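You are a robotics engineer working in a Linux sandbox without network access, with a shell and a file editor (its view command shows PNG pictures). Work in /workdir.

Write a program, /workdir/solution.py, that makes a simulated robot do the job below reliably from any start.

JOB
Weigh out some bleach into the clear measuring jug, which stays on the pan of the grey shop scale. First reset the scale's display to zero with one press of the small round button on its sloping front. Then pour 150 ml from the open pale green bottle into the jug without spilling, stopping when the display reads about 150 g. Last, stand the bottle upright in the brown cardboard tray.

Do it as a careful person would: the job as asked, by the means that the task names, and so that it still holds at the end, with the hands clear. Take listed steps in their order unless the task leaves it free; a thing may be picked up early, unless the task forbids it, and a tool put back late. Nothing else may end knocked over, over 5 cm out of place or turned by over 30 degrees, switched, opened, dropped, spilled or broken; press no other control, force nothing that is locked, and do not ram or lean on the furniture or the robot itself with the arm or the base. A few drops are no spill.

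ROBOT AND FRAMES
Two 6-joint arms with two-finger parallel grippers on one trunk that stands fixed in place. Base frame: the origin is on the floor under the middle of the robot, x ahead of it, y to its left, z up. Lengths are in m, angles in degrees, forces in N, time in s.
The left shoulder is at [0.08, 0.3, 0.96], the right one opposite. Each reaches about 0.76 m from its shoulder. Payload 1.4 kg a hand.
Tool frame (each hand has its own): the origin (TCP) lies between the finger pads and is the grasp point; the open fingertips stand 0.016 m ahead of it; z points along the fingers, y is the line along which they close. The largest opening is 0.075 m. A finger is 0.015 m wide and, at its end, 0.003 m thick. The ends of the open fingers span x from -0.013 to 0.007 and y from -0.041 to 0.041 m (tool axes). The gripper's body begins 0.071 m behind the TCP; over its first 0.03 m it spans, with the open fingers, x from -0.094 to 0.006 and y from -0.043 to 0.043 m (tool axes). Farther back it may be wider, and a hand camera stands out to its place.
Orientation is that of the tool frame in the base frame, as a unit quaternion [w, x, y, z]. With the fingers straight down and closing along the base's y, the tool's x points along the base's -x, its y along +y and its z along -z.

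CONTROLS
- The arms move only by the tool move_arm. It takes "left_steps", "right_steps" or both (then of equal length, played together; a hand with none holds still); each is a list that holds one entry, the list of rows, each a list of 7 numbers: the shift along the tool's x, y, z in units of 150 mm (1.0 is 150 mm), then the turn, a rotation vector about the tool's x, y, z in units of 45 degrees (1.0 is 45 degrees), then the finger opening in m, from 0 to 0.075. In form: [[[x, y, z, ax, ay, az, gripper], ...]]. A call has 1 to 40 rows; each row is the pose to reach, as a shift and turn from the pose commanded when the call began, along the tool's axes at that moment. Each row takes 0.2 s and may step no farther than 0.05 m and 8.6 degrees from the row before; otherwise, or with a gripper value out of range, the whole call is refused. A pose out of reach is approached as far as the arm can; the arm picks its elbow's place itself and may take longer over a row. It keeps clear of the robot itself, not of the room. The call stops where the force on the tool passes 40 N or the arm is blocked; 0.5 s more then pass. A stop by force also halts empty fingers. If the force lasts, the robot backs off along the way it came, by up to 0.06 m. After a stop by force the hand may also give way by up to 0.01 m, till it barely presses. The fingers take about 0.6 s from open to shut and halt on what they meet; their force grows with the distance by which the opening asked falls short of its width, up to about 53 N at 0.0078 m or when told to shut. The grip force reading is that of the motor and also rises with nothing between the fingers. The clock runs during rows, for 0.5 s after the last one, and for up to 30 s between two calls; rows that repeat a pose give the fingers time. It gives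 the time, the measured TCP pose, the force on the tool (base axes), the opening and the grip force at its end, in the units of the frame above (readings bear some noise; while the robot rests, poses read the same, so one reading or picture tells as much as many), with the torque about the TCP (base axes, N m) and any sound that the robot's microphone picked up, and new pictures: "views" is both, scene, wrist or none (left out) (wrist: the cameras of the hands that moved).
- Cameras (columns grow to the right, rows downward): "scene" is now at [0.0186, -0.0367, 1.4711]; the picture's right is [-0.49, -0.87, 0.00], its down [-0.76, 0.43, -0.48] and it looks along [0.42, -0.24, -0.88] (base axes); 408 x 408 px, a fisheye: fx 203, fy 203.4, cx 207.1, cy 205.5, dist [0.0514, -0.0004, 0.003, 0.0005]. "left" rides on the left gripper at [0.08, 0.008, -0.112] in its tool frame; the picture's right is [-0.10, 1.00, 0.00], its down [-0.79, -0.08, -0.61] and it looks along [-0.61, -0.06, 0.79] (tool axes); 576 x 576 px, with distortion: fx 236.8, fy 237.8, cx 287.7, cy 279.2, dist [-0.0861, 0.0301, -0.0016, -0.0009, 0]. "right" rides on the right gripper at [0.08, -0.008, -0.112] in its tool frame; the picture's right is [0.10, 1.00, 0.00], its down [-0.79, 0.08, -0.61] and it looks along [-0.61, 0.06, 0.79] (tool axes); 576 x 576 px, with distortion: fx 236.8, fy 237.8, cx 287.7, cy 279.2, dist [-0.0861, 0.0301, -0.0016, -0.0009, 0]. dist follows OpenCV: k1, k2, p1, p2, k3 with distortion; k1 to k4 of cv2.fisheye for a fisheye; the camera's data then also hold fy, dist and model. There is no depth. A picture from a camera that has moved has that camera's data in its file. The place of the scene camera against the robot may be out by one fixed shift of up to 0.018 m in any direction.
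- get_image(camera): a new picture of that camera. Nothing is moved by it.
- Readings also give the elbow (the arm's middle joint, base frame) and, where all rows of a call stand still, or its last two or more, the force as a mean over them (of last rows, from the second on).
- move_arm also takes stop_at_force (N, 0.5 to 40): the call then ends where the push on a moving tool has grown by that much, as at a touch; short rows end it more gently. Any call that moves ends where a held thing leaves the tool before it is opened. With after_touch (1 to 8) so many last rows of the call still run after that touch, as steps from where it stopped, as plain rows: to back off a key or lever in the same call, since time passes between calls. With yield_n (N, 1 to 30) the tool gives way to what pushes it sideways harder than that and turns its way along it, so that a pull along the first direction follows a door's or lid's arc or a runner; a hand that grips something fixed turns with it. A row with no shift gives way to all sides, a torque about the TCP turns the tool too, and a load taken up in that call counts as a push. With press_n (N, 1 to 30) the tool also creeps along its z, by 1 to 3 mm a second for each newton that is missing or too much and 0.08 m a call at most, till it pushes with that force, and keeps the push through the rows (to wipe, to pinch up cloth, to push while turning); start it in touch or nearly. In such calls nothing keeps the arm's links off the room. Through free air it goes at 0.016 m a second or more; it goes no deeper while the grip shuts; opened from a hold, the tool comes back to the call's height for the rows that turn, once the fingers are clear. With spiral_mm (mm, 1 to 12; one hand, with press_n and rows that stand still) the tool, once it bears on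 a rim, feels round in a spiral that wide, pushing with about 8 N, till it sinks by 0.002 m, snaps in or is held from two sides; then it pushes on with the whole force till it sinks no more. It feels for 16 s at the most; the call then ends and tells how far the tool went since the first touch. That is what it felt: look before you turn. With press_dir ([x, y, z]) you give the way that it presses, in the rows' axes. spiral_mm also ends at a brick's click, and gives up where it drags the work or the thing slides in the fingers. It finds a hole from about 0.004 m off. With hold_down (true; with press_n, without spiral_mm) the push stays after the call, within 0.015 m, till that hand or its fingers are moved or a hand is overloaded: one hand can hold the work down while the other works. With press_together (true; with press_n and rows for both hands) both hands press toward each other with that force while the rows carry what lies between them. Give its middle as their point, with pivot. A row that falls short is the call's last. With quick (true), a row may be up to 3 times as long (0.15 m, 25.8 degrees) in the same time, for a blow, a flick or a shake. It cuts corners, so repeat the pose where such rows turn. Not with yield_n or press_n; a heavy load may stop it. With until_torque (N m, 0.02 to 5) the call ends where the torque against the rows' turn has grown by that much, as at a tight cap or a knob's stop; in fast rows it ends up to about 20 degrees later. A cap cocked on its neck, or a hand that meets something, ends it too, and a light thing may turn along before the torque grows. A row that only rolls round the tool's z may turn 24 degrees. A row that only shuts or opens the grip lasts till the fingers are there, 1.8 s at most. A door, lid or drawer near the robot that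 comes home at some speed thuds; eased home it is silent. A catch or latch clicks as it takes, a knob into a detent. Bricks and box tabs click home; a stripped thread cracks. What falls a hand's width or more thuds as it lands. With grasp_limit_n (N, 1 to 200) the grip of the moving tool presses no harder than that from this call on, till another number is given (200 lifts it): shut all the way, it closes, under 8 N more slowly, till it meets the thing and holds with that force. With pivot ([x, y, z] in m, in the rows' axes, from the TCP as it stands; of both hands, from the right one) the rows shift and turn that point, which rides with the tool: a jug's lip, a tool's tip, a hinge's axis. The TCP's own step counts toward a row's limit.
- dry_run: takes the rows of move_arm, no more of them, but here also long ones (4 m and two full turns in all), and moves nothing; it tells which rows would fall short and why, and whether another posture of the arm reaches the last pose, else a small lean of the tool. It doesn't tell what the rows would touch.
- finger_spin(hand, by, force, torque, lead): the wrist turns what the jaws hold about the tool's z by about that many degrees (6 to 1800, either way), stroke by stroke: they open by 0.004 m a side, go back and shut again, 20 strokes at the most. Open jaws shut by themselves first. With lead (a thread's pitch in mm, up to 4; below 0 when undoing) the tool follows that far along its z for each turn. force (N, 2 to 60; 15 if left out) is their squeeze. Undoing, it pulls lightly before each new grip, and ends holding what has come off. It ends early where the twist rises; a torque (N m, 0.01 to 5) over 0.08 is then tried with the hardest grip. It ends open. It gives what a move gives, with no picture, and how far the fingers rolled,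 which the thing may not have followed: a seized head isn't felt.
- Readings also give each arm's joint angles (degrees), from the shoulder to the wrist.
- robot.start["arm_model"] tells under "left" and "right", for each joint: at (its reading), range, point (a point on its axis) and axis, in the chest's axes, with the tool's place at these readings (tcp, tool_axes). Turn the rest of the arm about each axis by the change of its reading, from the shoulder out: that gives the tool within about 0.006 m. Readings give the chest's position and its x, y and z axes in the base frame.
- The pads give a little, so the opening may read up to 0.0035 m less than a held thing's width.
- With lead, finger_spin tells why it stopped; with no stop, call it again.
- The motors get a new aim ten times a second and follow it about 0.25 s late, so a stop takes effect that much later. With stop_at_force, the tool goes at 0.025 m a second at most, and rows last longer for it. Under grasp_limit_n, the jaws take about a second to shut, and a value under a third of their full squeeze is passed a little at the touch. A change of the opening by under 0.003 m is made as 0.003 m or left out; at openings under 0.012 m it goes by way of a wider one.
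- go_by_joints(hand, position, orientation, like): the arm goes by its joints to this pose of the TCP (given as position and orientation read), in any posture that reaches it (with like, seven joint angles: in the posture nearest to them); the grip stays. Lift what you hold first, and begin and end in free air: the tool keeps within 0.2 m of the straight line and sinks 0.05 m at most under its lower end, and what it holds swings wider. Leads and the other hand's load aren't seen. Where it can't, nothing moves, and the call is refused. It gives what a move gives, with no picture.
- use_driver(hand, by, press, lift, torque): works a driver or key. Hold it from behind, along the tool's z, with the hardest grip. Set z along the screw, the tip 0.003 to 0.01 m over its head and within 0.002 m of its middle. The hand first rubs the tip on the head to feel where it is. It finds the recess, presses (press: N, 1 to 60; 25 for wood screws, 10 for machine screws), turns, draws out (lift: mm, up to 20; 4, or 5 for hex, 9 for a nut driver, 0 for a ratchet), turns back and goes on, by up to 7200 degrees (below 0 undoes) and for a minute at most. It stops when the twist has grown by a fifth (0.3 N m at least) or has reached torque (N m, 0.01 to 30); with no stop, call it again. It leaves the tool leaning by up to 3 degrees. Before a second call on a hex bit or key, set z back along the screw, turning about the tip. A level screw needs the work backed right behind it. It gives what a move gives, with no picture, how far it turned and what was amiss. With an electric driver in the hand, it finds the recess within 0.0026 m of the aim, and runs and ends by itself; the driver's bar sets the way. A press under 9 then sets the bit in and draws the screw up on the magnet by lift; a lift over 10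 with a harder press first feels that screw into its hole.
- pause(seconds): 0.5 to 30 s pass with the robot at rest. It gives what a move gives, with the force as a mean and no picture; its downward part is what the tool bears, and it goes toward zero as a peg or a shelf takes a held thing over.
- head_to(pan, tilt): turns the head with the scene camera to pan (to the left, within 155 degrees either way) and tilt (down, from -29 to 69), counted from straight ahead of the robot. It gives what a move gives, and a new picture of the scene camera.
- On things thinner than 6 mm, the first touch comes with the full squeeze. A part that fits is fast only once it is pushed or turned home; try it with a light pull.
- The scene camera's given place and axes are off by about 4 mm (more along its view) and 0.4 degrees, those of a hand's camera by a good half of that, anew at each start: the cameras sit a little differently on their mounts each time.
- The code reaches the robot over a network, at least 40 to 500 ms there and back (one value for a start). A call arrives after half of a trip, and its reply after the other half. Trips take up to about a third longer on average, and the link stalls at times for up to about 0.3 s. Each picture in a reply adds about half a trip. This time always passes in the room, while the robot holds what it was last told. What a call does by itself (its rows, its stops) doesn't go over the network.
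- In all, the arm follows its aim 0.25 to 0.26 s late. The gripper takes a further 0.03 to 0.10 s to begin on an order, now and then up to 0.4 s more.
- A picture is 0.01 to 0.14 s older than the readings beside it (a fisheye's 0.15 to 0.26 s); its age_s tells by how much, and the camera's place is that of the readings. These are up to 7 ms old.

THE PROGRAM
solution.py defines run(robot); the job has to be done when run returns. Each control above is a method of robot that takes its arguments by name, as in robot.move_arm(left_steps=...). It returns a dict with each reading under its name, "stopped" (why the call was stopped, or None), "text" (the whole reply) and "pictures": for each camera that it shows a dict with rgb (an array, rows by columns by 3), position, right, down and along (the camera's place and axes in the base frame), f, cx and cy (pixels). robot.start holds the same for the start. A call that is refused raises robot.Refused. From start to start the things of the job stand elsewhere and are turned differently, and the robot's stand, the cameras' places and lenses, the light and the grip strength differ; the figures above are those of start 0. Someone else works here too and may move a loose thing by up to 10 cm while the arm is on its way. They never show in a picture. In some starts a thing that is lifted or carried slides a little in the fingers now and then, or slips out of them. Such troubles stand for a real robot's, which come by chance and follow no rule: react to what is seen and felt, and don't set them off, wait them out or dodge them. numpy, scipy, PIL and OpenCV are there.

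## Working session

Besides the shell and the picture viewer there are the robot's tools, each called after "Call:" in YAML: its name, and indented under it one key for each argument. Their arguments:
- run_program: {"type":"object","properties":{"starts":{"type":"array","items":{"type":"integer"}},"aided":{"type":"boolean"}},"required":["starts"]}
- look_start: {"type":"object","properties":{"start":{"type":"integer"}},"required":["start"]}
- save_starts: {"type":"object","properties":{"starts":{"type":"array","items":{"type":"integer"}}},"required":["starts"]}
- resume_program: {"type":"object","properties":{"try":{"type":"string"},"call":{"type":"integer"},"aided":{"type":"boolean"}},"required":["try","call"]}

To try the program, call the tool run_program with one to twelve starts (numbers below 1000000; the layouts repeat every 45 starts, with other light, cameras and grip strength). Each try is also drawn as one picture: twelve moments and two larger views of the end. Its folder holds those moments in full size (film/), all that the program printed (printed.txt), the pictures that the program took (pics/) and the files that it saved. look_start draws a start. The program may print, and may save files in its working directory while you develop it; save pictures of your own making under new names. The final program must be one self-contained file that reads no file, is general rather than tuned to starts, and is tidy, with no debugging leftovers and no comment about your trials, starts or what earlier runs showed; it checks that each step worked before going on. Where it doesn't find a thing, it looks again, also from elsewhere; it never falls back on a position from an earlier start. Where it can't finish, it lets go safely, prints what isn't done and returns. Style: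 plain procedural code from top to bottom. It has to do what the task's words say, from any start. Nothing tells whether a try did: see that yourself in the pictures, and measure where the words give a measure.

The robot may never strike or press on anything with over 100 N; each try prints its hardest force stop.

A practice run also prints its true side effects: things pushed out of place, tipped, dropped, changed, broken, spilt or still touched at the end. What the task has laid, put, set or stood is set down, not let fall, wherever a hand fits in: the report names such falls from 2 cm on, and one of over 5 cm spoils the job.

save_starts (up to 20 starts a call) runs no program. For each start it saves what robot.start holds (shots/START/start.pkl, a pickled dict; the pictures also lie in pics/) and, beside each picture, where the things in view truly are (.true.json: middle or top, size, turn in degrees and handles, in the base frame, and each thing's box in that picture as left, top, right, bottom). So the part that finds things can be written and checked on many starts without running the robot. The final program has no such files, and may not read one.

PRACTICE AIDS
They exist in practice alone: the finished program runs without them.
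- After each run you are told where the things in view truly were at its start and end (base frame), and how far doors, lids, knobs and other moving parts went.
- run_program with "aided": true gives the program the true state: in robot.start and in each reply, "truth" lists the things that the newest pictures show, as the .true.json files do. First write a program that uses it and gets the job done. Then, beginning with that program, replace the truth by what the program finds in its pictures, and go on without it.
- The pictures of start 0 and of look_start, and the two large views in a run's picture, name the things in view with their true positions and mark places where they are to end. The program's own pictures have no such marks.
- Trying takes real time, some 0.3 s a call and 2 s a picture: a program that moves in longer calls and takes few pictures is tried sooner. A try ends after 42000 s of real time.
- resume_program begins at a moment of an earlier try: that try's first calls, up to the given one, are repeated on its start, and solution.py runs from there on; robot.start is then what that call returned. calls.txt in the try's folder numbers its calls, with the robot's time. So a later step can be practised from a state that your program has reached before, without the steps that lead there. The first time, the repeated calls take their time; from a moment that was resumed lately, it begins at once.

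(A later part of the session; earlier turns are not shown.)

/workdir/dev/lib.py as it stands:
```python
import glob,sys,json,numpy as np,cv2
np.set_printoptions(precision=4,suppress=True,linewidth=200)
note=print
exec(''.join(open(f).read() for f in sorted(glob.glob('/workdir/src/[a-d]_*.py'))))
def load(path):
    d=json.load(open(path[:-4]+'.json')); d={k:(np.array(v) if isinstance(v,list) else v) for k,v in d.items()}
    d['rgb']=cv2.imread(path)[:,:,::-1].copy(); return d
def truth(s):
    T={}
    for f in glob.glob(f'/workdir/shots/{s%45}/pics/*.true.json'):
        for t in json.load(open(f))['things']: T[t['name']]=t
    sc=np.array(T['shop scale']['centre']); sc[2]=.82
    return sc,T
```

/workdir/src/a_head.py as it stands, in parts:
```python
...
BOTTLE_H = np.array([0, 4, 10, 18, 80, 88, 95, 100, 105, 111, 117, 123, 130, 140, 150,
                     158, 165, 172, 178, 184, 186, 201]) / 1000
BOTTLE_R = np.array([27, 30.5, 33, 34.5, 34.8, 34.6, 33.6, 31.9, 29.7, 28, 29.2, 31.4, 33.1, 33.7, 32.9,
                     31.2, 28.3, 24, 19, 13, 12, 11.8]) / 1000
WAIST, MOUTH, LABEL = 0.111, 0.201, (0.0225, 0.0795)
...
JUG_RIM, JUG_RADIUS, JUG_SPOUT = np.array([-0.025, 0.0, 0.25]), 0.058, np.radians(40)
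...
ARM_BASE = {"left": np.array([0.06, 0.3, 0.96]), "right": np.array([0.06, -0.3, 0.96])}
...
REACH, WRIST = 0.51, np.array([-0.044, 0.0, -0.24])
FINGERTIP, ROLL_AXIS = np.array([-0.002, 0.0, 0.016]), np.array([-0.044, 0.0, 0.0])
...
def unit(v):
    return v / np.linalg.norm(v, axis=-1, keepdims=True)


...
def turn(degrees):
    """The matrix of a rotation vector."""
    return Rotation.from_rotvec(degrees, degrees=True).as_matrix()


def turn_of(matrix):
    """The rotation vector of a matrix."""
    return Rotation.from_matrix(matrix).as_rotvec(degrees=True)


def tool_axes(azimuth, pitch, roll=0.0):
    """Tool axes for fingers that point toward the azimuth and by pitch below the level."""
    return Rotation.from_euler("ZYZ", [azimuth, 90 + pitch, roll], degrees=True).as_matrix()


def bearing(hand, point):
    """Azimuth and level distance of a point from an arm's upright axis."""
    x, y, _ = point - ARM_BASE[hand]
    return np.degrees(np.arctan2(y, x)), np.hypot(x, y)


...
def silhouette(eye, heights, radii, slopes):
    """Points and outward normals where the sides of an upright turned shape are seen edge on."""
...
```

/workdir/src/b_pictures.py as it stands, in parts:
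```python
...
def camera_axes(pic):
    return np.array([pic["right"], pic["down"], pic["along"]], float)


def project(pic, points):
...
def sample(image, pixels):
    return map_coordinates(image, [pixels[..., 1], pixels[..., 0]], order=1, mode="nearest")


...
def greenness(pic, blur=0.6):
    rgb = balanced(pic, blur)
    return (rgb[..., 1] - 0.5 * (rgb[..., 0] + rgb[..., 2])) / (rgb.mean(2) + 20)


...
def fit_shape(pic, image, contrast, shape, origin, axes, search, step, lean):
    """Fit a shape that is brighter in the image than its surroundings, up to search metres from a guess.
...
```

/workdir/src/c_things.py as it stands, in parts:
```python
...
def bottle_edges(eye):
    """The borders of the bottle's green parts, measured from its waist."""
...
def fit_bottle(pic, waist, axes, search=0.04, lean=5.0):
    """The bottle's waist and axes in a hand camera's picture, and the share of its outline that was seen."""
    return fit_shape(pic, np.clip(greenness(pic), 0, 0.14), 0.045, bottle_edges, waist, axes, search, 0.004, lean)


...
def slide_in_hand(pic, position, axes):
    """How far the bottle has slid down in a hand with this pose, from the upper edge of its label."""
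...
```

View /workdir/tmp/a.png

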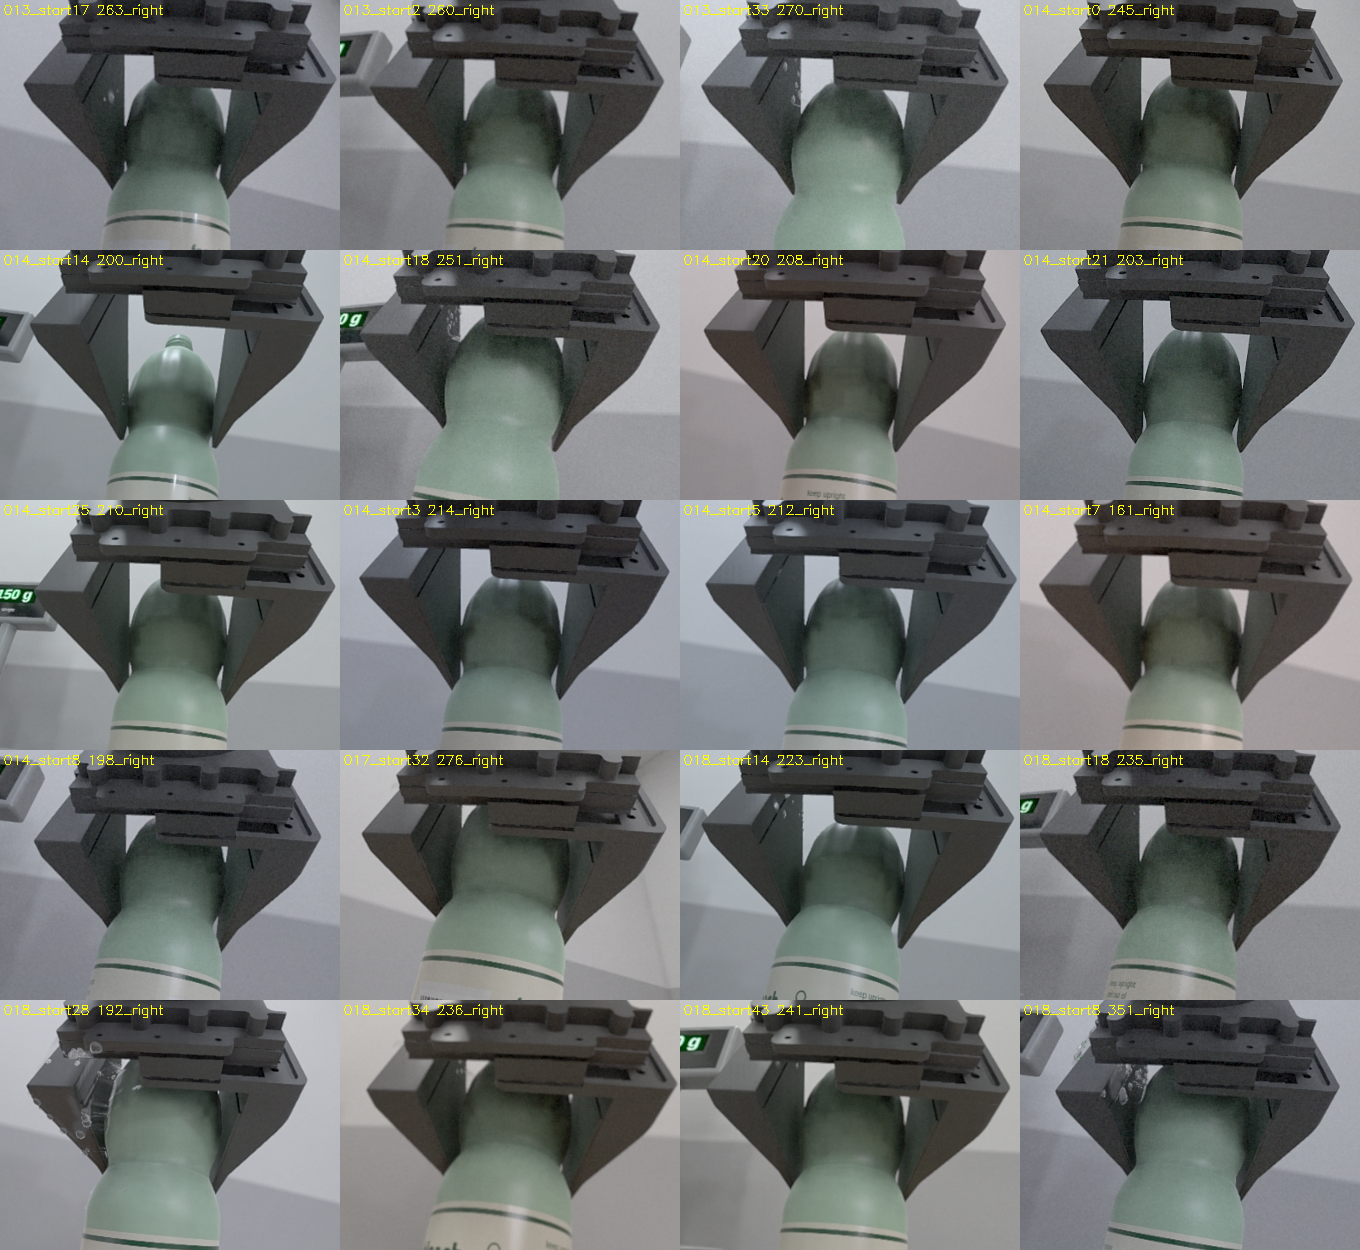

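View /workdir/tmp/b.png

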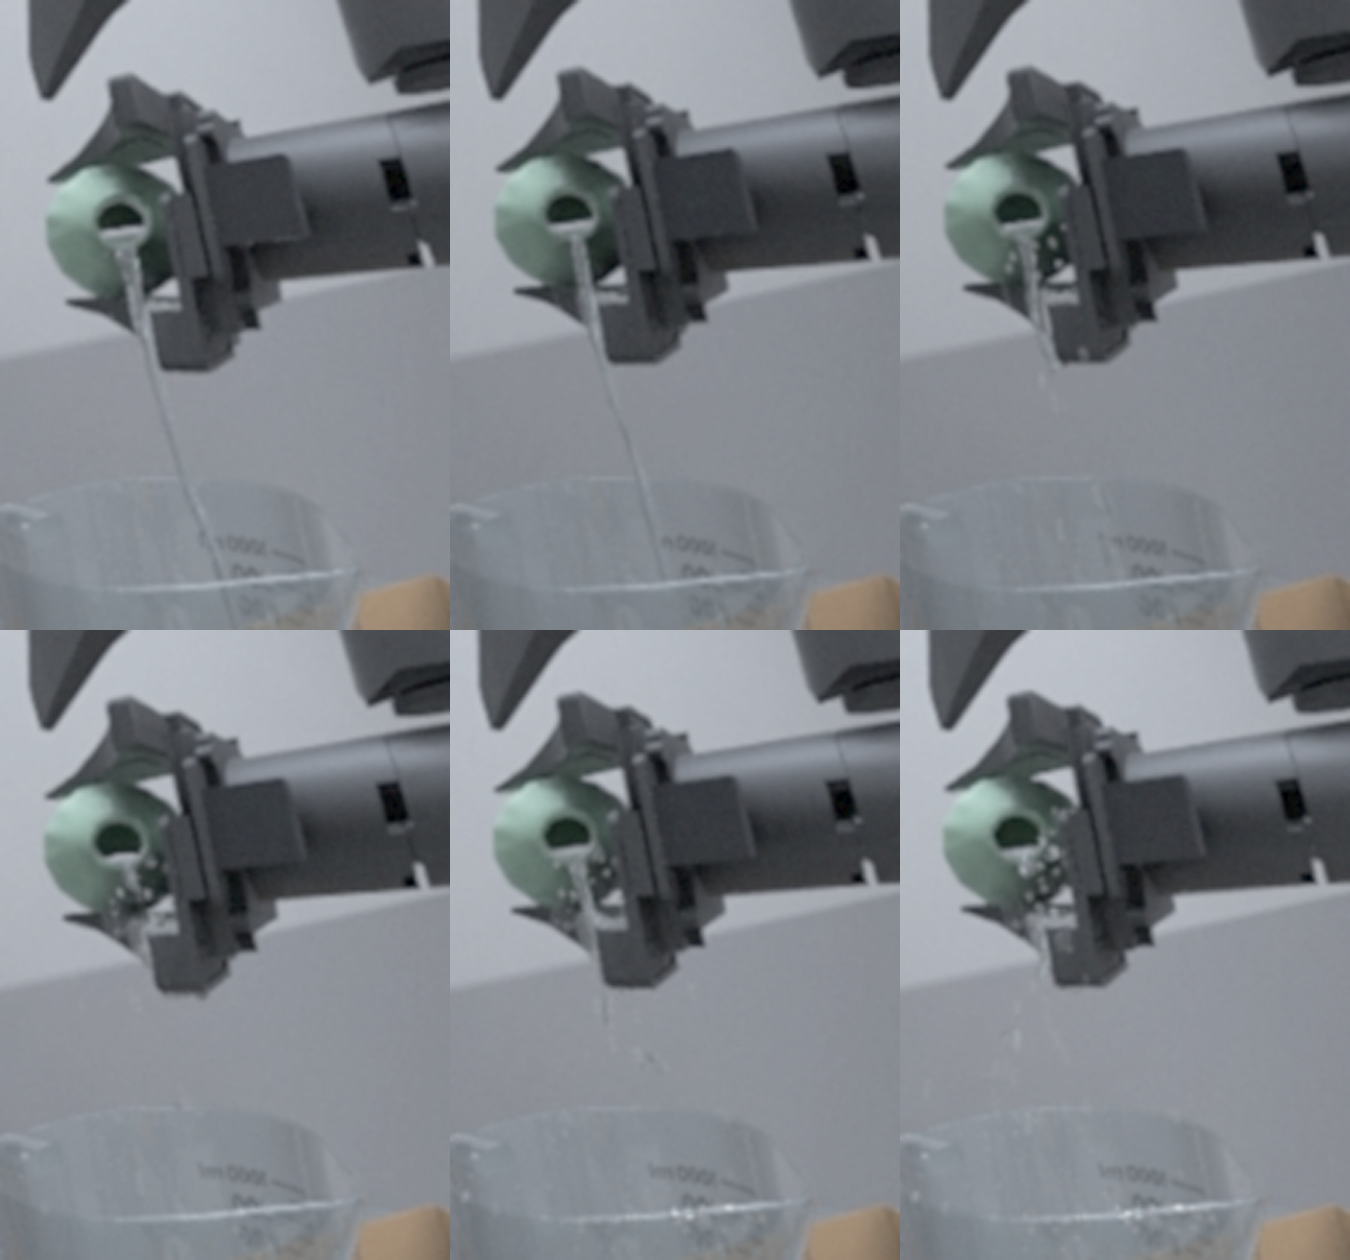

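```bash
cd /workdir
cat dev/exp_grip.py | head -70; ls runs/015_start14/pics | grep png | tr '\n' ' '; grep -E "GRIP|SLIDE|bottle \[|STEP|TRUTH yel" runs/015_start14/log.txt | cut -c1-200 | head -70
```

```text
def low_edges(eye):
    p, n = bottle_edges(eye)
    keep = p[:, 2] < -0.008
    return p[keep], n[keep]

def inhand(robot, hand, tag, guess):
    reply = robot.get_image(camera=hand)
    pic = reply["pictures"][hand]
    p, R = pose_of(robot.pause(seconds=0.5), hand)
    w, a, s = fit_shape(pic, np.clip(greenness(pic), 0, 0.14), 0.045, low_edges, p + R @ guess, R @ tool_axes(0, GRASP_PITCH).T, 0.024, 0.004, 5.0)
    r = robot.pause(seconds=0.5)
    note("INHAND", tag, ((w - p) @ R * 1000).round(1), round(float(np.degrees(np.arcsin(-a[:, 2] @ R[:, 2]))), 1), round(s, 2), "w", r[hand + "_width"], "F", r[hand + "_grasp_force"])
    return (w - p) @ R

def try_grip(robot, hand, waist, depth, dh):
    azimuth, distance = bearing(hand, waist)
    level = tool_axes(azimuth, GRASP_PITCH)
    forward, upright, search = turn(azimuth * UP) @ AHEAD, np.eye(3), 0.045
    standoff = waist - 0.14 * forward + 0.045 * UP, tool_axes(azimuth, 24)
    reply = settle(robot, hand, *standoff, tolerance=0.01)
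    for gap in (0.09, 0.05, 0.025, depth, depth):
        pic = look(robot, hand)
        shape = bottle_edges if np.linalg.norm(pose_of(reply, hand)[0] - waist) > 0.04 else low_edges
        waist, fitted, share = fit_shape(pic, np.clip(greenness(pic), 0, 0.14), 0.045, shape, waist, upright, search, 0.004, 5.0)
        note("bottle", waist, fitted[:, 2], round(share, 2))
        if gap > 0.03:
            upright = turn(np.degrees(np.cross(UP, fitted[:, 2])))
        position, axes, search = waist + upright @ (dh * UP - gap * forward), upright @ level, 0.016
        if np.linalg.norm(shortfall(reply, hand, position, axes)[:3]) < 0.003:
            break
        reply = settle(robot, hand, position, axes, tolerance=0.003, speed=0.08)
    tag = f"depth {depth} dh {dh}"
    g = inhand(robot, hand, tag + " open", (waist - position) @ axes)
    reply = set_fingers(robot, hand, 0.0)
    g = inhand(robot, hand, tag + " shut", g)
    route[hand] = [(pose_of(reply, hand)[0], axes)]
    allowance[hand] = allowance[hand] + np.r_[0.04 * UP, -5 * axes[:, 1]]
    base = route[hand][0][0]
    settle(robot, hand, base + 0.06 * UP, axes, tolerance=0.01, speed=0.05)
    g = inhand(robot, hand, tag + " lift", g)
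    go(robot, hand, base + 0.12 * UP, axes @ turn(-55 * UP), spin=25.0)
    robot.pause(seconds=15)
    g = inhand(robot, hand, tag + " roll", g)
    for k in range(2):
        go(robot, hand, base + 0.15 * UP + 0.08 * LEFT, axes, speed=0.2)
        go(robot, hand, base + 0.06 * UP, axes, speed=0.2)
    g = inhand(robot, hand, tag + " back", g)
    settle(robot, hand, base + 0.02 * UP, axes, tolerance=0.01, speed=0.05)
    let_go(robot, hand, lower_bottle(robot, hand, base, axes), axes)
    return waist

def run(robot):
    begin(robot)
    for hand in ("left", "right"):
        aim[hand], opening[hand], allowance[hand] = pose_of(robot.start, hand), OPEN, np.zeros(6)
    rest_arm(robot, "left")
    scale = look_around(robot, find_scale, "the scale")
    waist = look_around(robot, lambda pic: find_standing_bottle(pic, scale), "the standing bottle")
    for depth, dh in ((-0.002, 0), (-0.008, 0), (-0.015, 0), (-0.004, 0.014), (-0.006, 0.028), (-0.002, -0.008), (-0.010, -0.015)):
        waist = try_grip(robot, "left", waist, depth, dh)
    print("\n".join(l for l in _log if l.startswith("INHAND")))
000_left.png 000_right.png 000_scene.png 002_scene.png 003_scene.png 005_left.png 009_left.png 011_left.png 013_left.png 016_left.png 017_left.png 022_left.png 028_left.png 035_left.png 044_left.png 068_left.png 071_left.png 073_left.png 075_left.png 079_left.png 084_left.png 089_left.png 096_left.png 103_left.png 111_left.png 134_left.png 136_left.png 139_left.png 142_left.png 144_left.png 147_left.png 151_left.png 157_left.png 164_left.png 171_left.png 192_left.png 194_left.png 197_left.png 199_left.png 202_left.png 203_left.png 207_left.png 213_left.png 219_left.png 226_left.png 248_left.png 251_left.png 254_left.png 256_left.png 258_left.png 260_left.png 265_left.png 270_left.png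 276_left.png 283_left.png 302_left.png 304_left.png 306_left.png 310_left.png 312_left.png 313_left.png 317_left.png 322_left.png 328_left.png 335_left.png 356_left.png 358_left.png 360_left.png 363_left.png 365_left.png 366_left.png 371_left.png 376_left.png 382_left.png 389_left.png    TRUTH yellow-stickered bleach bottle [0.578, 0.193, 0.92] tilt 0 yaw -105.0 {'foot_top_z': [0.82, 1.021]}
bottle [0.574 0.193 0.947] [0.018 0.035 0.999] 0.88
bottle [0.572 0.193 0.945] [0.026 0.039 0.999] 0.95
bottle [0.574 0.195 0.944] [0.022 0.039 0.999] 0.89
bottle [0.575 0.195 0.943] [0.014 0.042 0.999] 0.86
bottle [0.573 0.195 0.943] [-0.016  0.049  0.999] 0.68
   TRUTH yellow-stickered bleach bottle [0.565, 0.196, 0.968] tilt 3 yaw -105.0 {'foot_top_z': [0.866, 1.07]}
   TRUTH yellow-stickered bleach bottle [0.575, 0.194, 0.985] tilt 0 yaw -105.0 {'foot_top_z': [0.885, 1.086]}
   TRUTH yellow-stickered bleach bottle [0.583, 0.18, 1.036] tilt 51 yaw -83.0 {'foot_top_z': [0.942, 1.129]}
   TRUTH yellow-stickered bleach bottle [0.584, 0.269, 1.065] tilt 2 yaw -104.0 {'foot_top_z': [0.963, 1.167]}
   TRUTH yellow-stickered bleach bottle [0.579, 0.195, 0.99] tilt 1 yaw -105.0 {'foot_top_z': [0.888, 1.091]}
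   TRUTH yellow-stickered bleach bottle [0.583, 0.272, 1.065] tilt 2 yaw -104.0 {'foot_top_z': [0.963, 1.167]}
   TRUTH yellow-stickered bleach bottle [0.578, 0.194, 0.99] tilt 1 yaw -105.0 {'foot_top_z': [0.889, 1.092]}
   TRUTH yellow-stickered bleach bottle [0.578, 0.194, 0.952] tilt 1 yaw -105.0 {'foot_top_z': [0.851, 1.054]}
   TRUTH yellow-stickered bleach bottle [0.578, 0.195, 0.943] tilt 1 yaw -105.0 {'foot_top_z': [0.841, 1.044]}
   TRUTH yellow-stickered bleach bottle [0.578, 0.195, 0.934] tilt 1 yaw -105.0 {'foot_top_z': [0.833, 1.035]}
   TRUTH yellow-stickered bleach bottle [0.576, 0.195, 0.926] tilt 1 yaw -105.0 {'foot_top_z': [0.825, 1.027]}
   TRUTH yellow-stickered bleach bottle [0.577, 0.195, 0.921] tilt 1 yaw -105.0 {'foot_top_z': [0.82, 1.022]}
   TRUTH yellow-stickered bleach bottle [0.58, 0.195, 0.921] tilt 1 yaw -105.0 {'foot_top_z': [0.82, 1.023]}
   TRUTH yellow-stickered bleach bottle [0.583, 0.194, 0.921] tilt 0 yaw -105.0 {'foot_top_z': [0.82, 1.021]}
bottle [0.58  0.195 0.947] [0.021 0.039 0.999] 0.82
bottle [0.579 0.197 0.945] [0.026 0.037 0.999] 0.94
bottle [0.579 0.196 0.944] [0.021 0.036 0.999] 0.91
bottle [0.579 0.195 0.943] [0.013 0.037 0.999] 0.86
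bottle [0.575 0.193 0.942] [-0.127  0.001  0.992] 0.54
   TRUTH yellow-stickered bleach bottle [0.569, 0.196, 0.977] tilt 2 yaw -107.0 {'foot_top_z': [0.876, 1.079]}
   TRUTH yellow-stickered bleach bottle [0.579, 0.193, 0.989] tilt 1 yaw -108.0 {'foot_top_z': [0.888, 1.091]}
   TRUTH yellow-stickered bleach bottle [0.585, 0.179, 1.037] tilt 50 yaw -87.0 {'foot_top_z': [0.944, 1.13]}
   TRUTH yellow-stickered bleach bottle [0.586, 0.266, 1.066] tilt 2 yaw -107.0 {'foot_top_z': [0.964, 1.168]}
   TRUTH yellow-stickered bleach bottle [0.582, 0.19, 0.993] tilt 2 yaw -108.0 {'foot_top_z': [0.891, 1.095]}
   TRUTH yellow-stickered bleach bottle [0.586, 0.268, 1.068] tilt 2 yaw -107.0 {'foot_top_z': [0.966, 1.17]}
   TRUTH yellow-stickered bleach bottle [0.581, 0.193, 0.994] tilt 2 yaw -108.0 {'foot_top_z': [0.892, 1.096]}
   TRUTH yellow-stickered bleach bottle [0.581, 0.193, 0.955] tilt 2 yaw -108.0 {'foot_top_z': [0.853, 1.057]}
   TRUTH yellow-stickered bleach bottle [0.581, 0.194, 0.941] tilt 1 yaw -108.0 {'foot_top_z': [0.84, 1.042]}
   TRUTH yellow-stickered bleach bottle [0.581, 0.194, 0.935] tilt 1 yaw -108.0 {'foot_top_z': [0.834, 1.036]}
   TRUTH yellow-stickered bleach bottle [0.58, 0.194, 0.928] tilt 1 yaw -108.0 {'foot_top_z': [0.827, 1.029]}
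   TRUTH yellow-stickered bleach bottle [0.579, 0.193, 0.921] tilt 1 yaw -108.0 {'foot_top_z': [0.82, 1.022]}
   TRUTH yellow-stickered bleach bottle [0.582, 0.193, 0.921] tilt 2 yaw -108.0 {'foot_top_z': [0.819, 1.023]}
   TRUTH yellow-stickered bleach bottle [0.585, 0.192, 0.921] tilt 1 yaw -108.0 {'foot_top_z': [0.82, 1.022]}
bottle [0.582 0.193 0.947] [0.012 0.04  0.999] 0.84
bottle [0.58  0.195 0.945] [0.031 0.035 0.999] 0.93
bottle [0.581 0.195 0.944] [0.018 0.036 0.999] 0.88
bottle [0.581 0.194 0.943] [0.009 0.037 0.999] 0.92
bottle [0.578 0.193 0.942] [-0.119  0.029  0.992] 0.54
   TRUTH yellow-stickered bleach bottle [0.573, 0.198, 0.967] tilt 2 yaw -110.0 {'foot_top_z': [0.866, 1.069]}
   TRUTH yellow-stickered bleach bottle [0.582, 0.195, 0.983] tilt 4 yaw -110.0 {'foot_top_z': [0.88, 1.087]}
   TRUTH yellow-stickered bleach bottle [0.588, 0.179, 1.036] tilt 48 yaw -90.0 {'foot_top_z': [0.942, 1.129]}
   TRUTH yellow-stickered bleach bottle [0.59, 0.269, 1.065] tilt 3 yaw -110.0 {'foot_top_z': [0.962, 1.167]}
   TRUTH yellow-stickered bleach bottle [0.585, 0.196, 0.991] tilt 5 yaw -110.0 {'foot_top_z': [0.887, 1.095]}
   TRUTH yellow-stickered bleach bottle [0.586, 0.272, 1.067] tilt 5 yaw -110.0 {'foot_top_z': [0.963, 1.172]}
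   TRUTH yellow-stickered bleach bottle [0.583, 0.198, 0.994] tilt 7 yaw -111.0 {'foot_top_z': [0.888, 1.099]}
   TRUTH yellow-stickered bleach bottle [0.581, 0.198, 0.954] tilt 7 yaw -111.0 {'foot_top_z': [0.849, 1.06]}
   TRUTH yellow-stickered bleach bottle [0.581, 0.198, 0.943] tilt 7 yaw -110.0 {'foot_top_z': [0.837, 1.048]}
   TRUTH yellow-stickered bleach bottle [0.581, 0.198, 0.935] tilt 6 yaw -110.0 {'foot_top_z': [0.83, 1.04]}
   TRUTH yellow-stickered bleach bottle [0.579, 0.199, 0.927] tilt 6 yaw -110.0 {'foot_top_z': [0.821, 1.032]}
   TRUTH yellow-stickered bleach bottle [0.58, 0.199, 0.923] tilt 7 yaw -110.0 {'foot_top_z': [0.817, 1.028]}
   TRUTH yellow-stickered bleach bottle [0.584, 0.198, 0.923] tilt 6 yaw -110.0 {'foot_top_z': [0.817, 1.028]}
   TRUTH yellow-stickered bleach bottle [0.589, 0.2, 0.921] tilt 2 yaw -109.0 {'foot_top_z': [0.82, 1.023]}
   TRUTH yellow-stickered bleach bottle [0.585, 0.2, 0.92] tilt 0 yaw -101.0 {'foot_top_z': [0.82, 1.021]}
bottle [0.581 0.2   0.947] [0.013 0.04  0.999] 0.81
bottle [0.581 0.202 0.945] [0.023 0.035 0.999] 0.92
bottle [0.582 0.201 0.944] [0.016 0.038 0.999] 0.89
bottle [0.577 0.199 0.943] [-0.137  0.011  0.99 ] 0.57
bottle [0.577 0.199 0.942] [-0.116  0.034  0.993] 0.51
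   TRUTH yellow-stickered bleach bottle [0.574, 0.202, 0.968] tilt 3 yaw -100.0 {'foot_top_z': [0.866, 1.071]}
   TRUTH yellow-stickered bleach bottle [0.58, 0.201, 0.978] tilt 1 yaw -100.0 {'foot_top_z': [0.876, 1.079]}
   TRUTH yellow-stickered bleach bottle [0.587, 0.175, 1.041] tilt 51 yaw -76.0 {'foot_top_z': [0.945, 1.137]}
   TRUTH yellow-stickered bleach bottle [0.589, 0.273, 1.069] tilt 2 yaw -100.0 {'foot_top_z': [0.967, 1.171]}
   TRUTH yellow-stickered bleach bottle [0.584, 0.2, 0.992] tilt 1 yaw -101.0 {'foot_top_z': [0.891, 1.093]}
   TRUTH yellow-stickered bleach bottle [0.589, 0.275, 1.068] tilt 2 yaw -100.0 {'foot_top_z': [0.966, 1.17]}
```

```bash
cd /workdir && cat > tmp/t31.py <<'E'
exec(open('dev/lib.py').read())
import re
def toolpose(pic,hand):
    s=1 if hand=='left' else -1
    C=np.array([[-0.10*s,1,0],[-0.79,-0.08*s,-0.61],[-0.61,-0.06*s,0.79]])
    U,_,V=np.linalg.svd(C); C=U@V
    R=camera_axes(pic).T@C
    return pic['position']-R@[.08,.008*s,-.112],R
def widths(pic,hand,waist,axes):
    # half widths along the bottle's y at its heights, from the green/bright edge
    g=np.clip(greenness(pic),0,.14); out=[]
    for h in (0.008,0.014,0.019,0.084,0.09,0.096,0.102,0.111,0.12,0.13,0.14,0.15,0.16):
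        ys=np.arange(-.05,.05,.0002)
        eye=(pic['position']-waist)@axes
        pts,_=bottle_edges(eye)
        b,r,a=(np.interp(h+o,BOTTLE_H,BOTTLE_R) for o in (-.002,0,.002))
        P,_=silhouette(eye,np.array([h-WAIST]),np.array([r]),np.array([(a-b)/.004]))
        mid=P.mean(0); half=(P[0]-P[1])/2
        t=np.arange(-1.3,1.3,.005)
        v=sample(g,project(pic,waist+(mid+t[:,None]*half)@axes.T))
        top=np.median(v[abs(t)<.5]); ins=np.nonzero(v>top/2)[0]
        out.append((t[ins[-1]]-t[ins[0]])/2 if len(ins) else np.nan)
    return np.array(out)
for d,hand,pairs in (('015_start14','left',[(13,16,17),(75,79,84),(142,144,147),(254,258,260),(363,365,366)]),('018_start28','right',[(42,45,51)])):
    for a,b,c in pairs:
        A,B,C=(load(f'runs/{d}/pics/{n:03d}_{hand}.png') for n in (a,b,c))
        p,R=toolpose(B,hand); ax=R@tool_axes(0,15).T
        w,axes,s=fit_bottle(B,p,ax,0.024)
        print(d,b,((w-p)@R*1000).round(1),round(s,2),turn_of(ax.T@axes).round(1))
        print(widths(B,hand,w,axes).round(2))
        p2,R2=toolpose(C,hand)
        print(widths(C,hand,p2+R2@R.T@(w-p),R2@R.T@axes).round(2))
E
python3 tmp/t31.py; grep -E "INHAND" runs/015_start14/log.txt | cut -c1-200 | head -40
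```

```text
015_start14 16 [1.5 0.5 2.1] 0.57 [0.7 1.  0. ]
[1.   1.17 0.99 1.01 1.02 1.01 1.08 1.15 1.16 1.15 1.1  1.13 1.05]
[1.02 1.18 0.98 1.01 1.02 1.01 1.11 1.15 1.11 1.15 1.12 1.12 1.03]
015_start14 79 [ 4.4 -3.  -5.9] 0.48 [ 0.5 -0.5  0. ]
[1.02 1.02 1.   1.01 1.02 1.01 1.05 1.16 1.17 1.17 1.13 1.11 0.56]
[0.88 0.94 0.96 1.23 0.99 1.01 1.14 1.22 1.22 1.29 1.17 1.19 0.95]
015_start14 144 [ 8.1 -2.7 -9.4] 0.44 [ 2.2 -4.8 -0. ]
[1.16 1.11 1.03 1.05 1.05 1.06 1.07 1.16 1.15 1.15 1.15 1.14 0.75]
[1.05 1.04 1.04 0.94 1.02 1.05 1.1  1.15 1.13 1.15 1.15 1.15 1.19]
015_start14 258 [30.9 -1.5  7.6] 0.62 [ 0.2  1.  -0. ]
[0.76 0.77 0.79 0.99 1.   0.99 0.99 0.99 1.02 1.03 1.09 1.14 1.1 ]
[0.65 0.66 0.67 1.01 1.03 1.02 1.02 1.01 1.03 1.03 1.1  1.15 1.15]
015_start14 365 [-10.5  -1.4 -11.8] 0.51 [ 0.6 -0.2  0. ]
[1.01 1.   0.99 1.07 1.18 1.05 1.14 1.11 1.12 1.14 1.14 0.8  1.25]
[1.01 1.   0.99 1.09 1.15 1.12 1.12 1.12 1.14 1.14 1.11 1.26 1.28]
018_start28 45 [ 2.2  2.1 -4.8] 0.59 [-0.4 -1.1 -0. ]
[1.03 1.05 1.03 1.01 1.01 1.01 1.02 1.   1.02 1.17 1.14 0.98 1.17]
[0.93 0.91 0.91 0.9  0.9  0.88 0.89 1.   1.15 1.19 1.23 1.28 1.3 ]
INHAND depth -0.002 dh 0 open [ 0.1  0.8 -1.3] 17.1 0.65 w 0.075 F 0.1
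INHAND depth -0.002 dh 0 shut [1.6 0.7 6.8] 17.8 0.57 w 0.0608 F 51.1
INHAND depth -0.002 dh 0 lift [1.8 0.8 8. ] 18.1 0.59 w 0.0608 F 51.1
INHAND depth -0.002 dh 0 roll [1.8 0.5 8.2] 17.8 0.68 w 0.0608 F 51.5
INHAND depth -0.002 dh 0 back [1.5 0.3 8.5] 17.9 0.62 w 0.0607 F 51.2
INHAND depth -0.008 dh 0 open [-0.6  2.5 -5.6] 17.9 0.73 w 0.0747 F 0.1
INHAND depth -0.008 dh 0 shut [0.4 0.8 2.9] 17.9 0.57 w 0.0603 F 49.8
INHAND depth -0.008 dh 0 lift [0.8 0.7 2.5] 18.4 0.62 w 0.0601 F 48.5
INHAND depth -0.008 dh 0 roll [0.9 0.8 2.5] 18.2 0.57 w 0.0601 F 48.7
INHAND depth -0.008 dh 0 back [0.9 0.9 2.5] 18.3 0.57 w 0.0601 F 47.7
INHAND depth -0.015 dh 0 open [  3.1  -1.3 -15.8] 24.0 0.57 w 0.075 F 0.0
INHAND depth -0.015 dh 0 shut [ 3.4  0.2 -5.3] 17.7 0.57 w 0.0593 F 51.3
INHAND depth -0.015 dh 0 lift [ 4.   1.  -5.1] 21.7 0.57 w 0.0591 F 49.4
INHAND depth -0.015 dh 0 roll [ 4.2  0.9 -5.1] 21.8 0.54 w 0.0591 F 49.7
INHAND depth -0.015 dh 0 back [  4.6   3.  -10.1] 22.7 0.62 w 0.0586 F 47.5
INHAND depth -0.004 dh 0.014 open [15.1  0.6  1. ] 23.4 0.49 w 0.0745 F 0.0
INHAND depth -0.004 dh 0.014 shut [13.2 -0.1 12.2] 22.6 0.49 w 0.0617 F 47.2
INHAND depth -0.004 dh 0.014 lift [11.7 -0.1 11. ] 27.8 0.46 w 0.0617 F 46.9
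INHAND depth -0.004 dh 0.014 roll [13.4 -0.  11.7] 23.3 0.46 w 0.0618 F 47.5
INHAND depth -0.004 dh 0.014 back [13.6 -0.2 11.9] 22.9 0.49 w 0.0617 F 46.9
INHAND depth -0.006 dh 0.028 open [31.2 -3.4  2.9] 18.5 0.38 w 0.0747 F 0.0
INHAND depth -0.006 dh 0.028 shut [27.4  1.2 15.4] 18.6 0.46 w 0.0613 F 49.2
INHAND depth -0.006 dh 0.028 lift [28.5 -1.5 12.4] 26.4 0.38 w 0.0613 F 49.2
INHAND depth -0.006 dh 0.028 roll [27.2  1.1 14.9] 19.3 0.46 w 0.0613 F 49.9
INHAND depth -0.006 dh 0.028 back [8.3 2.  9. ] 23.4 0.22 w 0.0582 F 48.8
INHAND depth -0.002 dh -0.008 open [-5.8 -0.6 -3.9] 17.3 0.65 w 0.075 F 0.1
INHAND depth -0.002 dh -0.008 shut [-4.4  0.3  4.9] 16.9 0.57 w 0.0595 F 50.7
INHAND depth -0.002 dh -0.008 lift [-4.8  0.5  6. ] 16.6 0.57 w 0.0595 F 51.1
INHAND depth -0.002 dh -0.008 roll [-4.   0.7  5.4] 16.2 0.54 w 0.0595 F 51.4
INHAND depth -0.002 dh -0.008 back [-4.3  0.7  6. ] 15.8 0.62 w 0.0594 F 50.4
INHAND depth -0.01 dh -0.015 open [-11.8  -1.5 -12.7] 15.7 0.78 w 0.075 F 0.0
INHAND depth -0.01 dh -0.015 shut [-11.9   2.2 -11.4] 16.1 0.46 w 0.0614 F 51.4
INHAND depth -0.01 dh -0.015 lift [-11.3  -0.9  -6. ] 17.6 0.46 w 0.0614 F 50.8
INHAND depth -0.01 dh -0.015 roll [-11.2  -0.4  -7.2] 18.1 0.51 w 0.0614 F 52.6
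INHAND depth -0.01 dh -0.015 back [-8.7  0.7 -4.4] 18.7 0.54 w 0.0612 F 50.8
```

```bash
cd /workdir && cat > tmp/t32.py <<'E'
exec(open('tmp/t31.py').read().split('def widths')[0])
def squeezed(eye):
    p,n=bottle_edges(eye); keep=p[:,2]<-0.008
    p=p.copy(); p[:,1]*=np.interp(p[:,2]+WAIST,[0.0,0.1],[0.925,0.885])
    return p[keep],n[keep]
for d in sorted(glob.glob("runs/01[3478]_start*")):
    fs=sorted(glob.glob(f'{d}/pics/*_right.png')); out=[]
    for f in fs:
        hand='left' if 'left' in f else 'right'
        pic=load(f); g=(greenness(pic)>.1).mean()
        if g<.05 or '000_' in f: continue
        p,R=toolpose(pic,hand)
        sl=slide_in_hand(pic,p,R)
        ax=R@tool_axes(0,15).T
        w,a,s=fit_shape(pic,np.clip(greenness(pic),0,.14),.045,squeezed,p-sl*ax[:,2],ax,.016,.004,8.0)
        m=(w+.09*a[:,2]-p)@R; ww=(w-p)@R
        out.append(f"{f.split('/')[-1][:3]}:sl{sl*1000:.0f} w({ww[0]*1000:.0f},{ww[2]*1000:.0f}) r{np.degrees(np.arcsin(-a[:,2]@R[:,2])):.1f} m({m[0]*1000:.0f},{m[2]*1000:.0f}) s{s:.2f}")
    print(d[5:]); print('   '+'\n   '.join(out[-(8 if d[5:8]>'016' else 3):]))
E
python3 tmp/t32.py
```

```text
013_start17
   095:sl5 w(5,-2) r21.8 m(-79,-36) s0.62
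   100:sl5 w(2,9) r19.9 m(-83,-21) s0.59
   263:sl-2 w(1,-3) r11.2 m(-88,-20) s0.65
013_start2
   088:sl1 w(-2,2) r16.9 m(-88,-25) s0.68
   093:sl2 w(-4,11) r15.2 m(-91,-13) s0.62
   260:sl1 w(-2,3) r16.1 m(-88,-22) s0.62
013_start33
   100:sl6 w(5,-3) r22.8 m(-78,-37) s0.62
   106:sl17 w(14,1) r27.7 m(-66,-41) s0.59
   270:sl17 w(17,-3) r23.7 m(-65,-39) s0.51
014_start0
   097:sl2 w(1,-1) r21.7 m(-82,-35) s0.62
   102:sl2 w(1,7) r16.9 m(-85,-19) s0.68
   245:sl1 w(-0,0) r15.2 m(-87,-23) s0.68
014_start14
   087:sl1 w(-1,1) r21.7 m(-84,-32) s0.62
   092:sl9 w(8,15) r15.3 m(-79,-9) s0.68
   200:sl3 w(0,17) r6.8 m(-89,6) s0.81
014_start18
   090:sl3 w(0,-3) r20.0 m(-84,-34) s0.57
   095:sl18 w(15,4) r27.6 m(-65,-38) s0.51
   251:sl13 w(17,-18) r23.4 m(-65,-54) s0.43
014_start20
   090:sl5 w(5,1) r19.6 m(-80,-29) s0.59
   096:sl5 w(4,9) r16.6 m(-82,-17) s0.68
   208:sl2 w(-0,6) r13.2 m(-88,-15) s0.70
014_start21
   090:sl4 w(3,-4) r25.1 m(-79,-42) s0.57
   095:sl5 w(1,4) r16.5 m(-85,-21) s0.76
   203:sl5 w(1,4) r16.6 m(-85,-22) s0.73
014_start25
   091:sl2 w(-1,3) r16.2 m(-88,-22) s0.59
   096:sl2 w(-0,10) r17.5 m(-86,-17) s0.65
   210:sl2 w(-0,12) r15.3 m(-87,-11) s0.59
014_start3
   091:sl3 w(1,0) r16.6 m(-85,-26) s0.68
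   096:sl4 w(2,7) r17.9 m(-84,-20) s0.73
   214:sl3 w(0,1) r16.1 m(-86,-24) s0.73
014_start5
   092:sl5 w(3,1) r16.0 m(-84,-24) s0.73
   097:sl5 w(4,7) r17.9 m(-81,-21) s0.68
   212:sl4 w(4,7) r16.1 m(-82,-18) s0.73
014_start7
   046:sl3 w(0,1) r15.5 m(-86,-23) s0.78
   051:sl3 w(1,8) r16.8 m(-85,-18) s0.65
   161:sl2 w(-0,4) r14.5 m(-88,-19) s0.70
014_start8
   080:sl5 w(0,2) r19.7 m(-85,-28) s0.65
   085:sl6 w(3,1) r17.4 m(-83,-26) s0.73
   198:sl-1 w(1,-6) r15.3 m(-86,-30) s0.73
017_start32
   144:sl1 w(4,-13) r24.1 m(-78,-50) s0.57
   150:sl2 w(2,-7) r18.3 m(-83,-36) s0.68
   153:sl2 w(2,-6) r17.0 m(-84,-32) s0.62
   166:sl0 w(2,-8) r15.3 m(-84,-32) s0.62
   171:sl0 w(4,-3) r15.7 m(-83,-27) s0.57
   178:sl0 w(2,-9) r15.8 m(-84,-34) s0.59
   270:sl-3 w(5,-22) r22.9 m(-78,-57) s0.51
   276:sl-4 w(5,-25) r25.4 m(-76,-64) s0.54
018_start14
   090:sl4 w(4,-5) r15.8 m(-83,-29) s0.68
   096:sl5 w(5,-6) r23.9 m(-77,-42) s0.57
   100:sl5 w(6,3) r17.8 m(-80,-25) s0.68
   114:sl4 w(4,-3) r16.8 m(-83,-29) s0.68
   120:sl4 w(4,-4) r17.7 m(-82,-32) s0.70
   125:sl1 w(5,-2) r16.5 m(-81,-28) s0.62
   218:sl1 w(2,-5) r11.2 m(-86,-22) s0.70
   223:sl-2 w(2,-5) r11.7 m(-86,-24) s0.68
018_start18
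   096:sl2 w(2,3) r18.5 m(-83,-25) s0.62
   100:sl2 w(2,4) r18.1 m(-83,-24) s0.59
   114:sl3 w(3,1) r19.3 m(-82,-28) s0.70
   119:sl3 w(3,2) r18.6 m(-82,-26) s0.68
   124:sl1 w(3,1) r17.0 m(-83,-26) s0.54
   130:sl1 w(1,-7) r18.1 m(-84,-35) s0.54
   230:sl-1 w(1,-5) r13.8 m(-86,-27) s0.62
   235:sl-1 w(3,0) r14.0 m(-85,-22) s0.68
018_start28
   051:sl3 w(3,-7) r17.8 m(-83,-34) s0.68
   054:sl3 w(3,-6) r17.5 m(-83,-33) s0.70
   069:sl6 w(8,-15) r25.3 m(-73,-53) s0.57
   075:sl5 w(9,-14) r25.3 m(-73,-52) s0.54
   082:sl5 w(9,-11) r22.6 m(-74,-45) s0.62
   087:sl5 w(8,-16) r25.8 m(-72,-55) s0.46
   187:sl5 w(7,-11) r19.2 m(-78,-41) s0.70
   192:sl8 w(7,-9) r19.9 m(-78,-40) s0.62
018_start34
   097:sl5 w(6,-10) r25.6 m(-75,-49) s0.54
   101:sl5 w(6,-0) r18.7 m(-79,-29) s0.62
   115:sl3 w(6,-13) r25.0 m(-76,-51) s0.57
   120:sl3 w(6,-14) r25.5 m(-75,-53) s0.54
   127:sl3 w(7,-26) r31.4 m(-69,-73) s0.35
   132:sl3 w(6,-15) r25.8 m(-75,-54) s0.46
   230:sl-5 w(5,-20) r19.1 m(-80,-49) s0.43
   236:sl-5 w(5,-21) r19.9 m(-80,-52) s0.49
018_start43
   098:sl3 w(2,3) r21.0 m(-82,-29) s0.62
   102:sl4 w(5,1) r17.9 m(-81,-26) s0.62
   116:sl3 w(5,0) r18.5 m(-81,-28) s0.62
   121:sl3 w(5,1) r17.9 m(-81,-27) s0.62
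   128:sl3 w(5,-4) r20.8 m(-79,-37) s0.43
   133:sl3 w(1,1) r16.0 m(-86,-24) s0.57
   235:sl3 w(5,1) r16.9 m(-81,-25) s0.65
   241:sl3 w(5,-9) r23.7 m(-78,-45) s0.51
018_start8
   196:sl7 w(5,-6) r21.7 m(-79,-39) s0.73
   199:sl7 w(7,-0) r22.3 m(-76,-34) s0.68
   213:sl7 w(6,-8) r21.0 m(-78,-40) s0.70
   218:sl7 w(4,-0) r19.1 m(-81,-29) s0.65
   224:sl7 w(4,-1) r19.5 m(-81,-31) s0.59
   229:sl7 w(6,-8) r21.2 m(-78,-41) s0.70
   345:sl7 w(7,-12) r20.2 m(-77,-43) s0.65
   351:sl7 w(9,-8) r21.5 m(-74,-41) s0.62
```

```bash
cd /workdir && cat > tmp/t33.py <<'E'
exec(open('dev/lib.py').read())
import re,ast
for d in sorted(glob.glob("runs/01[3478]_start*")):
    if not glob.glob(d+'/log.txt'): continue
    L=open(d+'/log.txt').read().splitlines(); last=None; out=None; cl=0
    for l in L:
        m=re.match(r'\d+ r t (\S+) p \[(.*?)\] q (\[.*?\]) lag \[(.*?)\] \[(.*?)\] al \[(.*?)\]',l)
        if m: last=m
        if l.startswith('CLAMP'): cl+=1
        if l.startswith('POUR'): out=last
    if out is None: continue
    p=np.array(out[2].split(),float); w,x,y,z=ast.literal_eval(out[3]); R=Rotation.from_quat([x,y,z,w]).as_matrix()
    lag=np.array(out[4].split(),float)/1000; rl=np.array(out[5].split(),float)
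    pc=p-lag; Rc=turn(rl).T@R
    wr=pc+Rc@WRIST-ARM_BASE['right']; st=wr-.02*unit(wr*[1,1,0])
    sc,T=truth(int(d.split('start')[1]))
    print(d[5:],'rim dist',round(bearing('right',sc+JUG_RIM)[1],3),'tcp dist',round(bearing('right',p)[1],3),'z axis',round((p+R@ROLL_AXIS)[2],3),'read pitch',round(np.degrees(np.arcsin(-R[2,2])),1),'cmd pitch',round(np.degrees(np.arcsin(-Rc[2,2])),1),'stretch',round(np.linalg.norm(st),3),'al',out[6],'clamps',cl)
print(sorted(round(bearing('right',truth(s)[0]+JUG_RIM)[1],3) for s in range(45)))
E
python3 tmp/t33.py; python3 dev/mouth.py 018
```

```text
013_start17 rim dist 0.637 tcp dist 0.636 z axis 1.203 read pitch -1.4 cmd pitch -7.1 stretch 0.446 al -6. -1. 65. -0. -9. -0. clamps 0
013_start2 rim dist 0.609 tcp dist 0.625 z axis 1.188 read pitch -1.0 cmd pitch -6.0 stretch 0.431 al -5. -1. 57.  0. -8.  0. clamps 0
013_start33 rim dist 0.675 tcp dist 0.684 z axis 1.217 read pitch -7.6 cmd pitch -13.1 stretch 0.482 al -11.  -3.  66.   2. -10.  -0. clamps 0
014_start0 rim dist 0.637 tcp dist 0.665 z axis 1.179 read pitch -4.3 cmd pitch -10.0 stretch 0.455 al -6. -0. 62.  0. -9. -0. clamps 0
014_start14 rim dist 0.59 tcp dist 0.602 z axis 1.171 read pitch 0.4 cmd pitch -6.1 stretch 0.403 al -1. -0. 47.  0. -8. -0. clamps 0
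014_start18 rim dist 0.631 tcp dist 0.646 z axis 1.202 read pitch -3.1 cmd pitch -8.6 stretch 0.451 al -8. -3. 60.  2. -9. -0. clamps 0
014_start20 rim dist 0.656 tcp dist 0.651 z axis 1.21 read pitch -2.2 cmd pitch -8.6 stretch 0.461 al -8. -3. 65.  2. -9. -0. clamps 0
014_start21 rim dist 0.59 tcp dist 0.587 z axis 1.183 read pitch 1.5 cmd pitch -6.0 stretch 0.401 al -6. -0. 54. -0. -8.  0. clamps 0
014_start25 rim dist 0.609 tcp dist 0.616 z axis 1.187 read pitch -0.3 cmd pitch -7.3 stretch 0.423 al -7. -1. 63.  1. -9.  0. clamps 0
014_start3 rim dist 0.609 tcp dist 0.639 z axis 1.18 read pitch -1.0 cmd pitch -7.1 stretch 0.437 al -6. -1. 58.  1. -9. -0. clamps 0
014_start5 rim dist 0.675 tcp dist 0.679 z axis 1.202 read pitch -5.2 cmd pitch -12.1 stretch 0.477 al -10.  -2.  62.   2.  -9.  -0. clamps 0
014_start7 rim dist 0.609 tcp dist 0.622 z axis 1.168 read pitch 1.6 cmd pitch -6.1 stretch 0.423 al -3. -2. 54.  1. -8. -0. clamps 0
014_start8 rim dist 0.675 tcp dist 0.693 z axis 1.201 read pitch -6.8 cmd pitch -13.4 stretch 0.485 al -10.  -3.  66.   2.  -9.  -0. clamps 1
017_start32 rim dist 0.637 tcp dist 0.662 z axis 1.174 read pitch -3.6 cmd pitch -10.5 stretch 0.452 al -8. -0. 63.  1. -9. -0. clamps 2
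018_start14 rim dist 0.59 tcp dist 0.602 z axis 1.18 read pitch -0.1 cmd pitch -5.8 stretch 0.408 al -5. -1. 54. -1. -8.  0. clamps 0
018_start18 rim dist 0.631 tcp dist 0.638 z axis 1.181 read pitch -0.2 cmd pitch -7.2 stretch 0.439 al -5. -2. 59.  2. -9. -0. clamps 0
018_start28 rim dist 0.609 tcp dist 0.647 z axis 1.175 read pitch -1.4 cmd pitch -7.8 stretch 0.442 al -6. -1. 58.  1. -8.  0. clamps 0
018_start34 rim dist 0.656 tcp dist 0.667 z axis 1.189 read pitch -4.0 cmd pitch -11.1 stretch 0.462 al -9. -3. 64.  3. -9. -0. clamps 1
018_start43 rim dist 0.631 tcp dist 0.646 z axis 1.186 read pitch -1.7 cmd pitch -8.8 stretch 0.446 al -7. -3. 63.  3. -9. -0. clamps 0
018_start8 rim dist 0.675 tcp dist 0.688 z axis 1.21 read pitch -7.4 cmd pitch -13.0 stretch 0.483 al -12.  -3.  68.   1.  -9.  -0. clamps 5
[np.float64(0.59), np.float64(0.59), np.float64(0.59), np.float64(0.59), np.float64(0.609), np.float64(0.609), np.float64(0.609), np.float64(0.609), np.float64(0.609), np.float64(0.609), np.float64(0.609), np.float64(0.609), np.float64(0.609), np.float64(0.609), np.float64(0.609), np.float64(0.609), np.float64(0.609), np.float64(0.609), np.float64(0.609), np.float64(0.609), np.float64(0.609), np.float64(0.609), np.float64(0.609), np.float64(0.609), np.float64(0.609), np.float64(0.609), np.float64(0.609), np.float64(0.631), np.float64(0.631), np.float64(0.631), np.float64(0.631), np.float64(0.631), np.float64(0.631), np.float64(0.631), np.float64(0.637), np.float64(0.637), np.float64(0.637), np.float64(0.637), np.float64(0.655), np.float64(0.656), np.float64(0.656), np.float64(0.675), np.float64(0.675), np.float64(0.675), np.float64(0.675)]
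14 seen [ -5. -23. 133.] true [-42. -73. 124.] E [ 42. -19.] | pouring [-29. -23. 103.] [-26. -20. 111.]
18 seen [ -4. -24. 130.] true [-12. -30. 121.] E [ 6. -1.] | pouring [-16. -14. 100.] [-15. -13. 107.]
28 seen [  5. -27. 124.] true [ -7. -16. 117.] E [-0.  0.] | pouring [-10.  -9. 102.] [-10.  -9. 110.]
34 seen [ -5. -28. 139.] true [ 19.  -7. 126.] E [-18.  22.] | pouring [-12. -14. 103.] [-13. -14. 108.]
43 seen [  0. -25. 132.] true [  4. -16. 124.] E [-5.  6.] | pouring [-6. -8. 99.] [ -7.  -9. 105.]
8 seen [ -8. -23. 126.] true [ -1. -11. 119.] E [-2.  5.] | pouring [ -7.  -6. 114.] [ -8.  -5. 123.]
```

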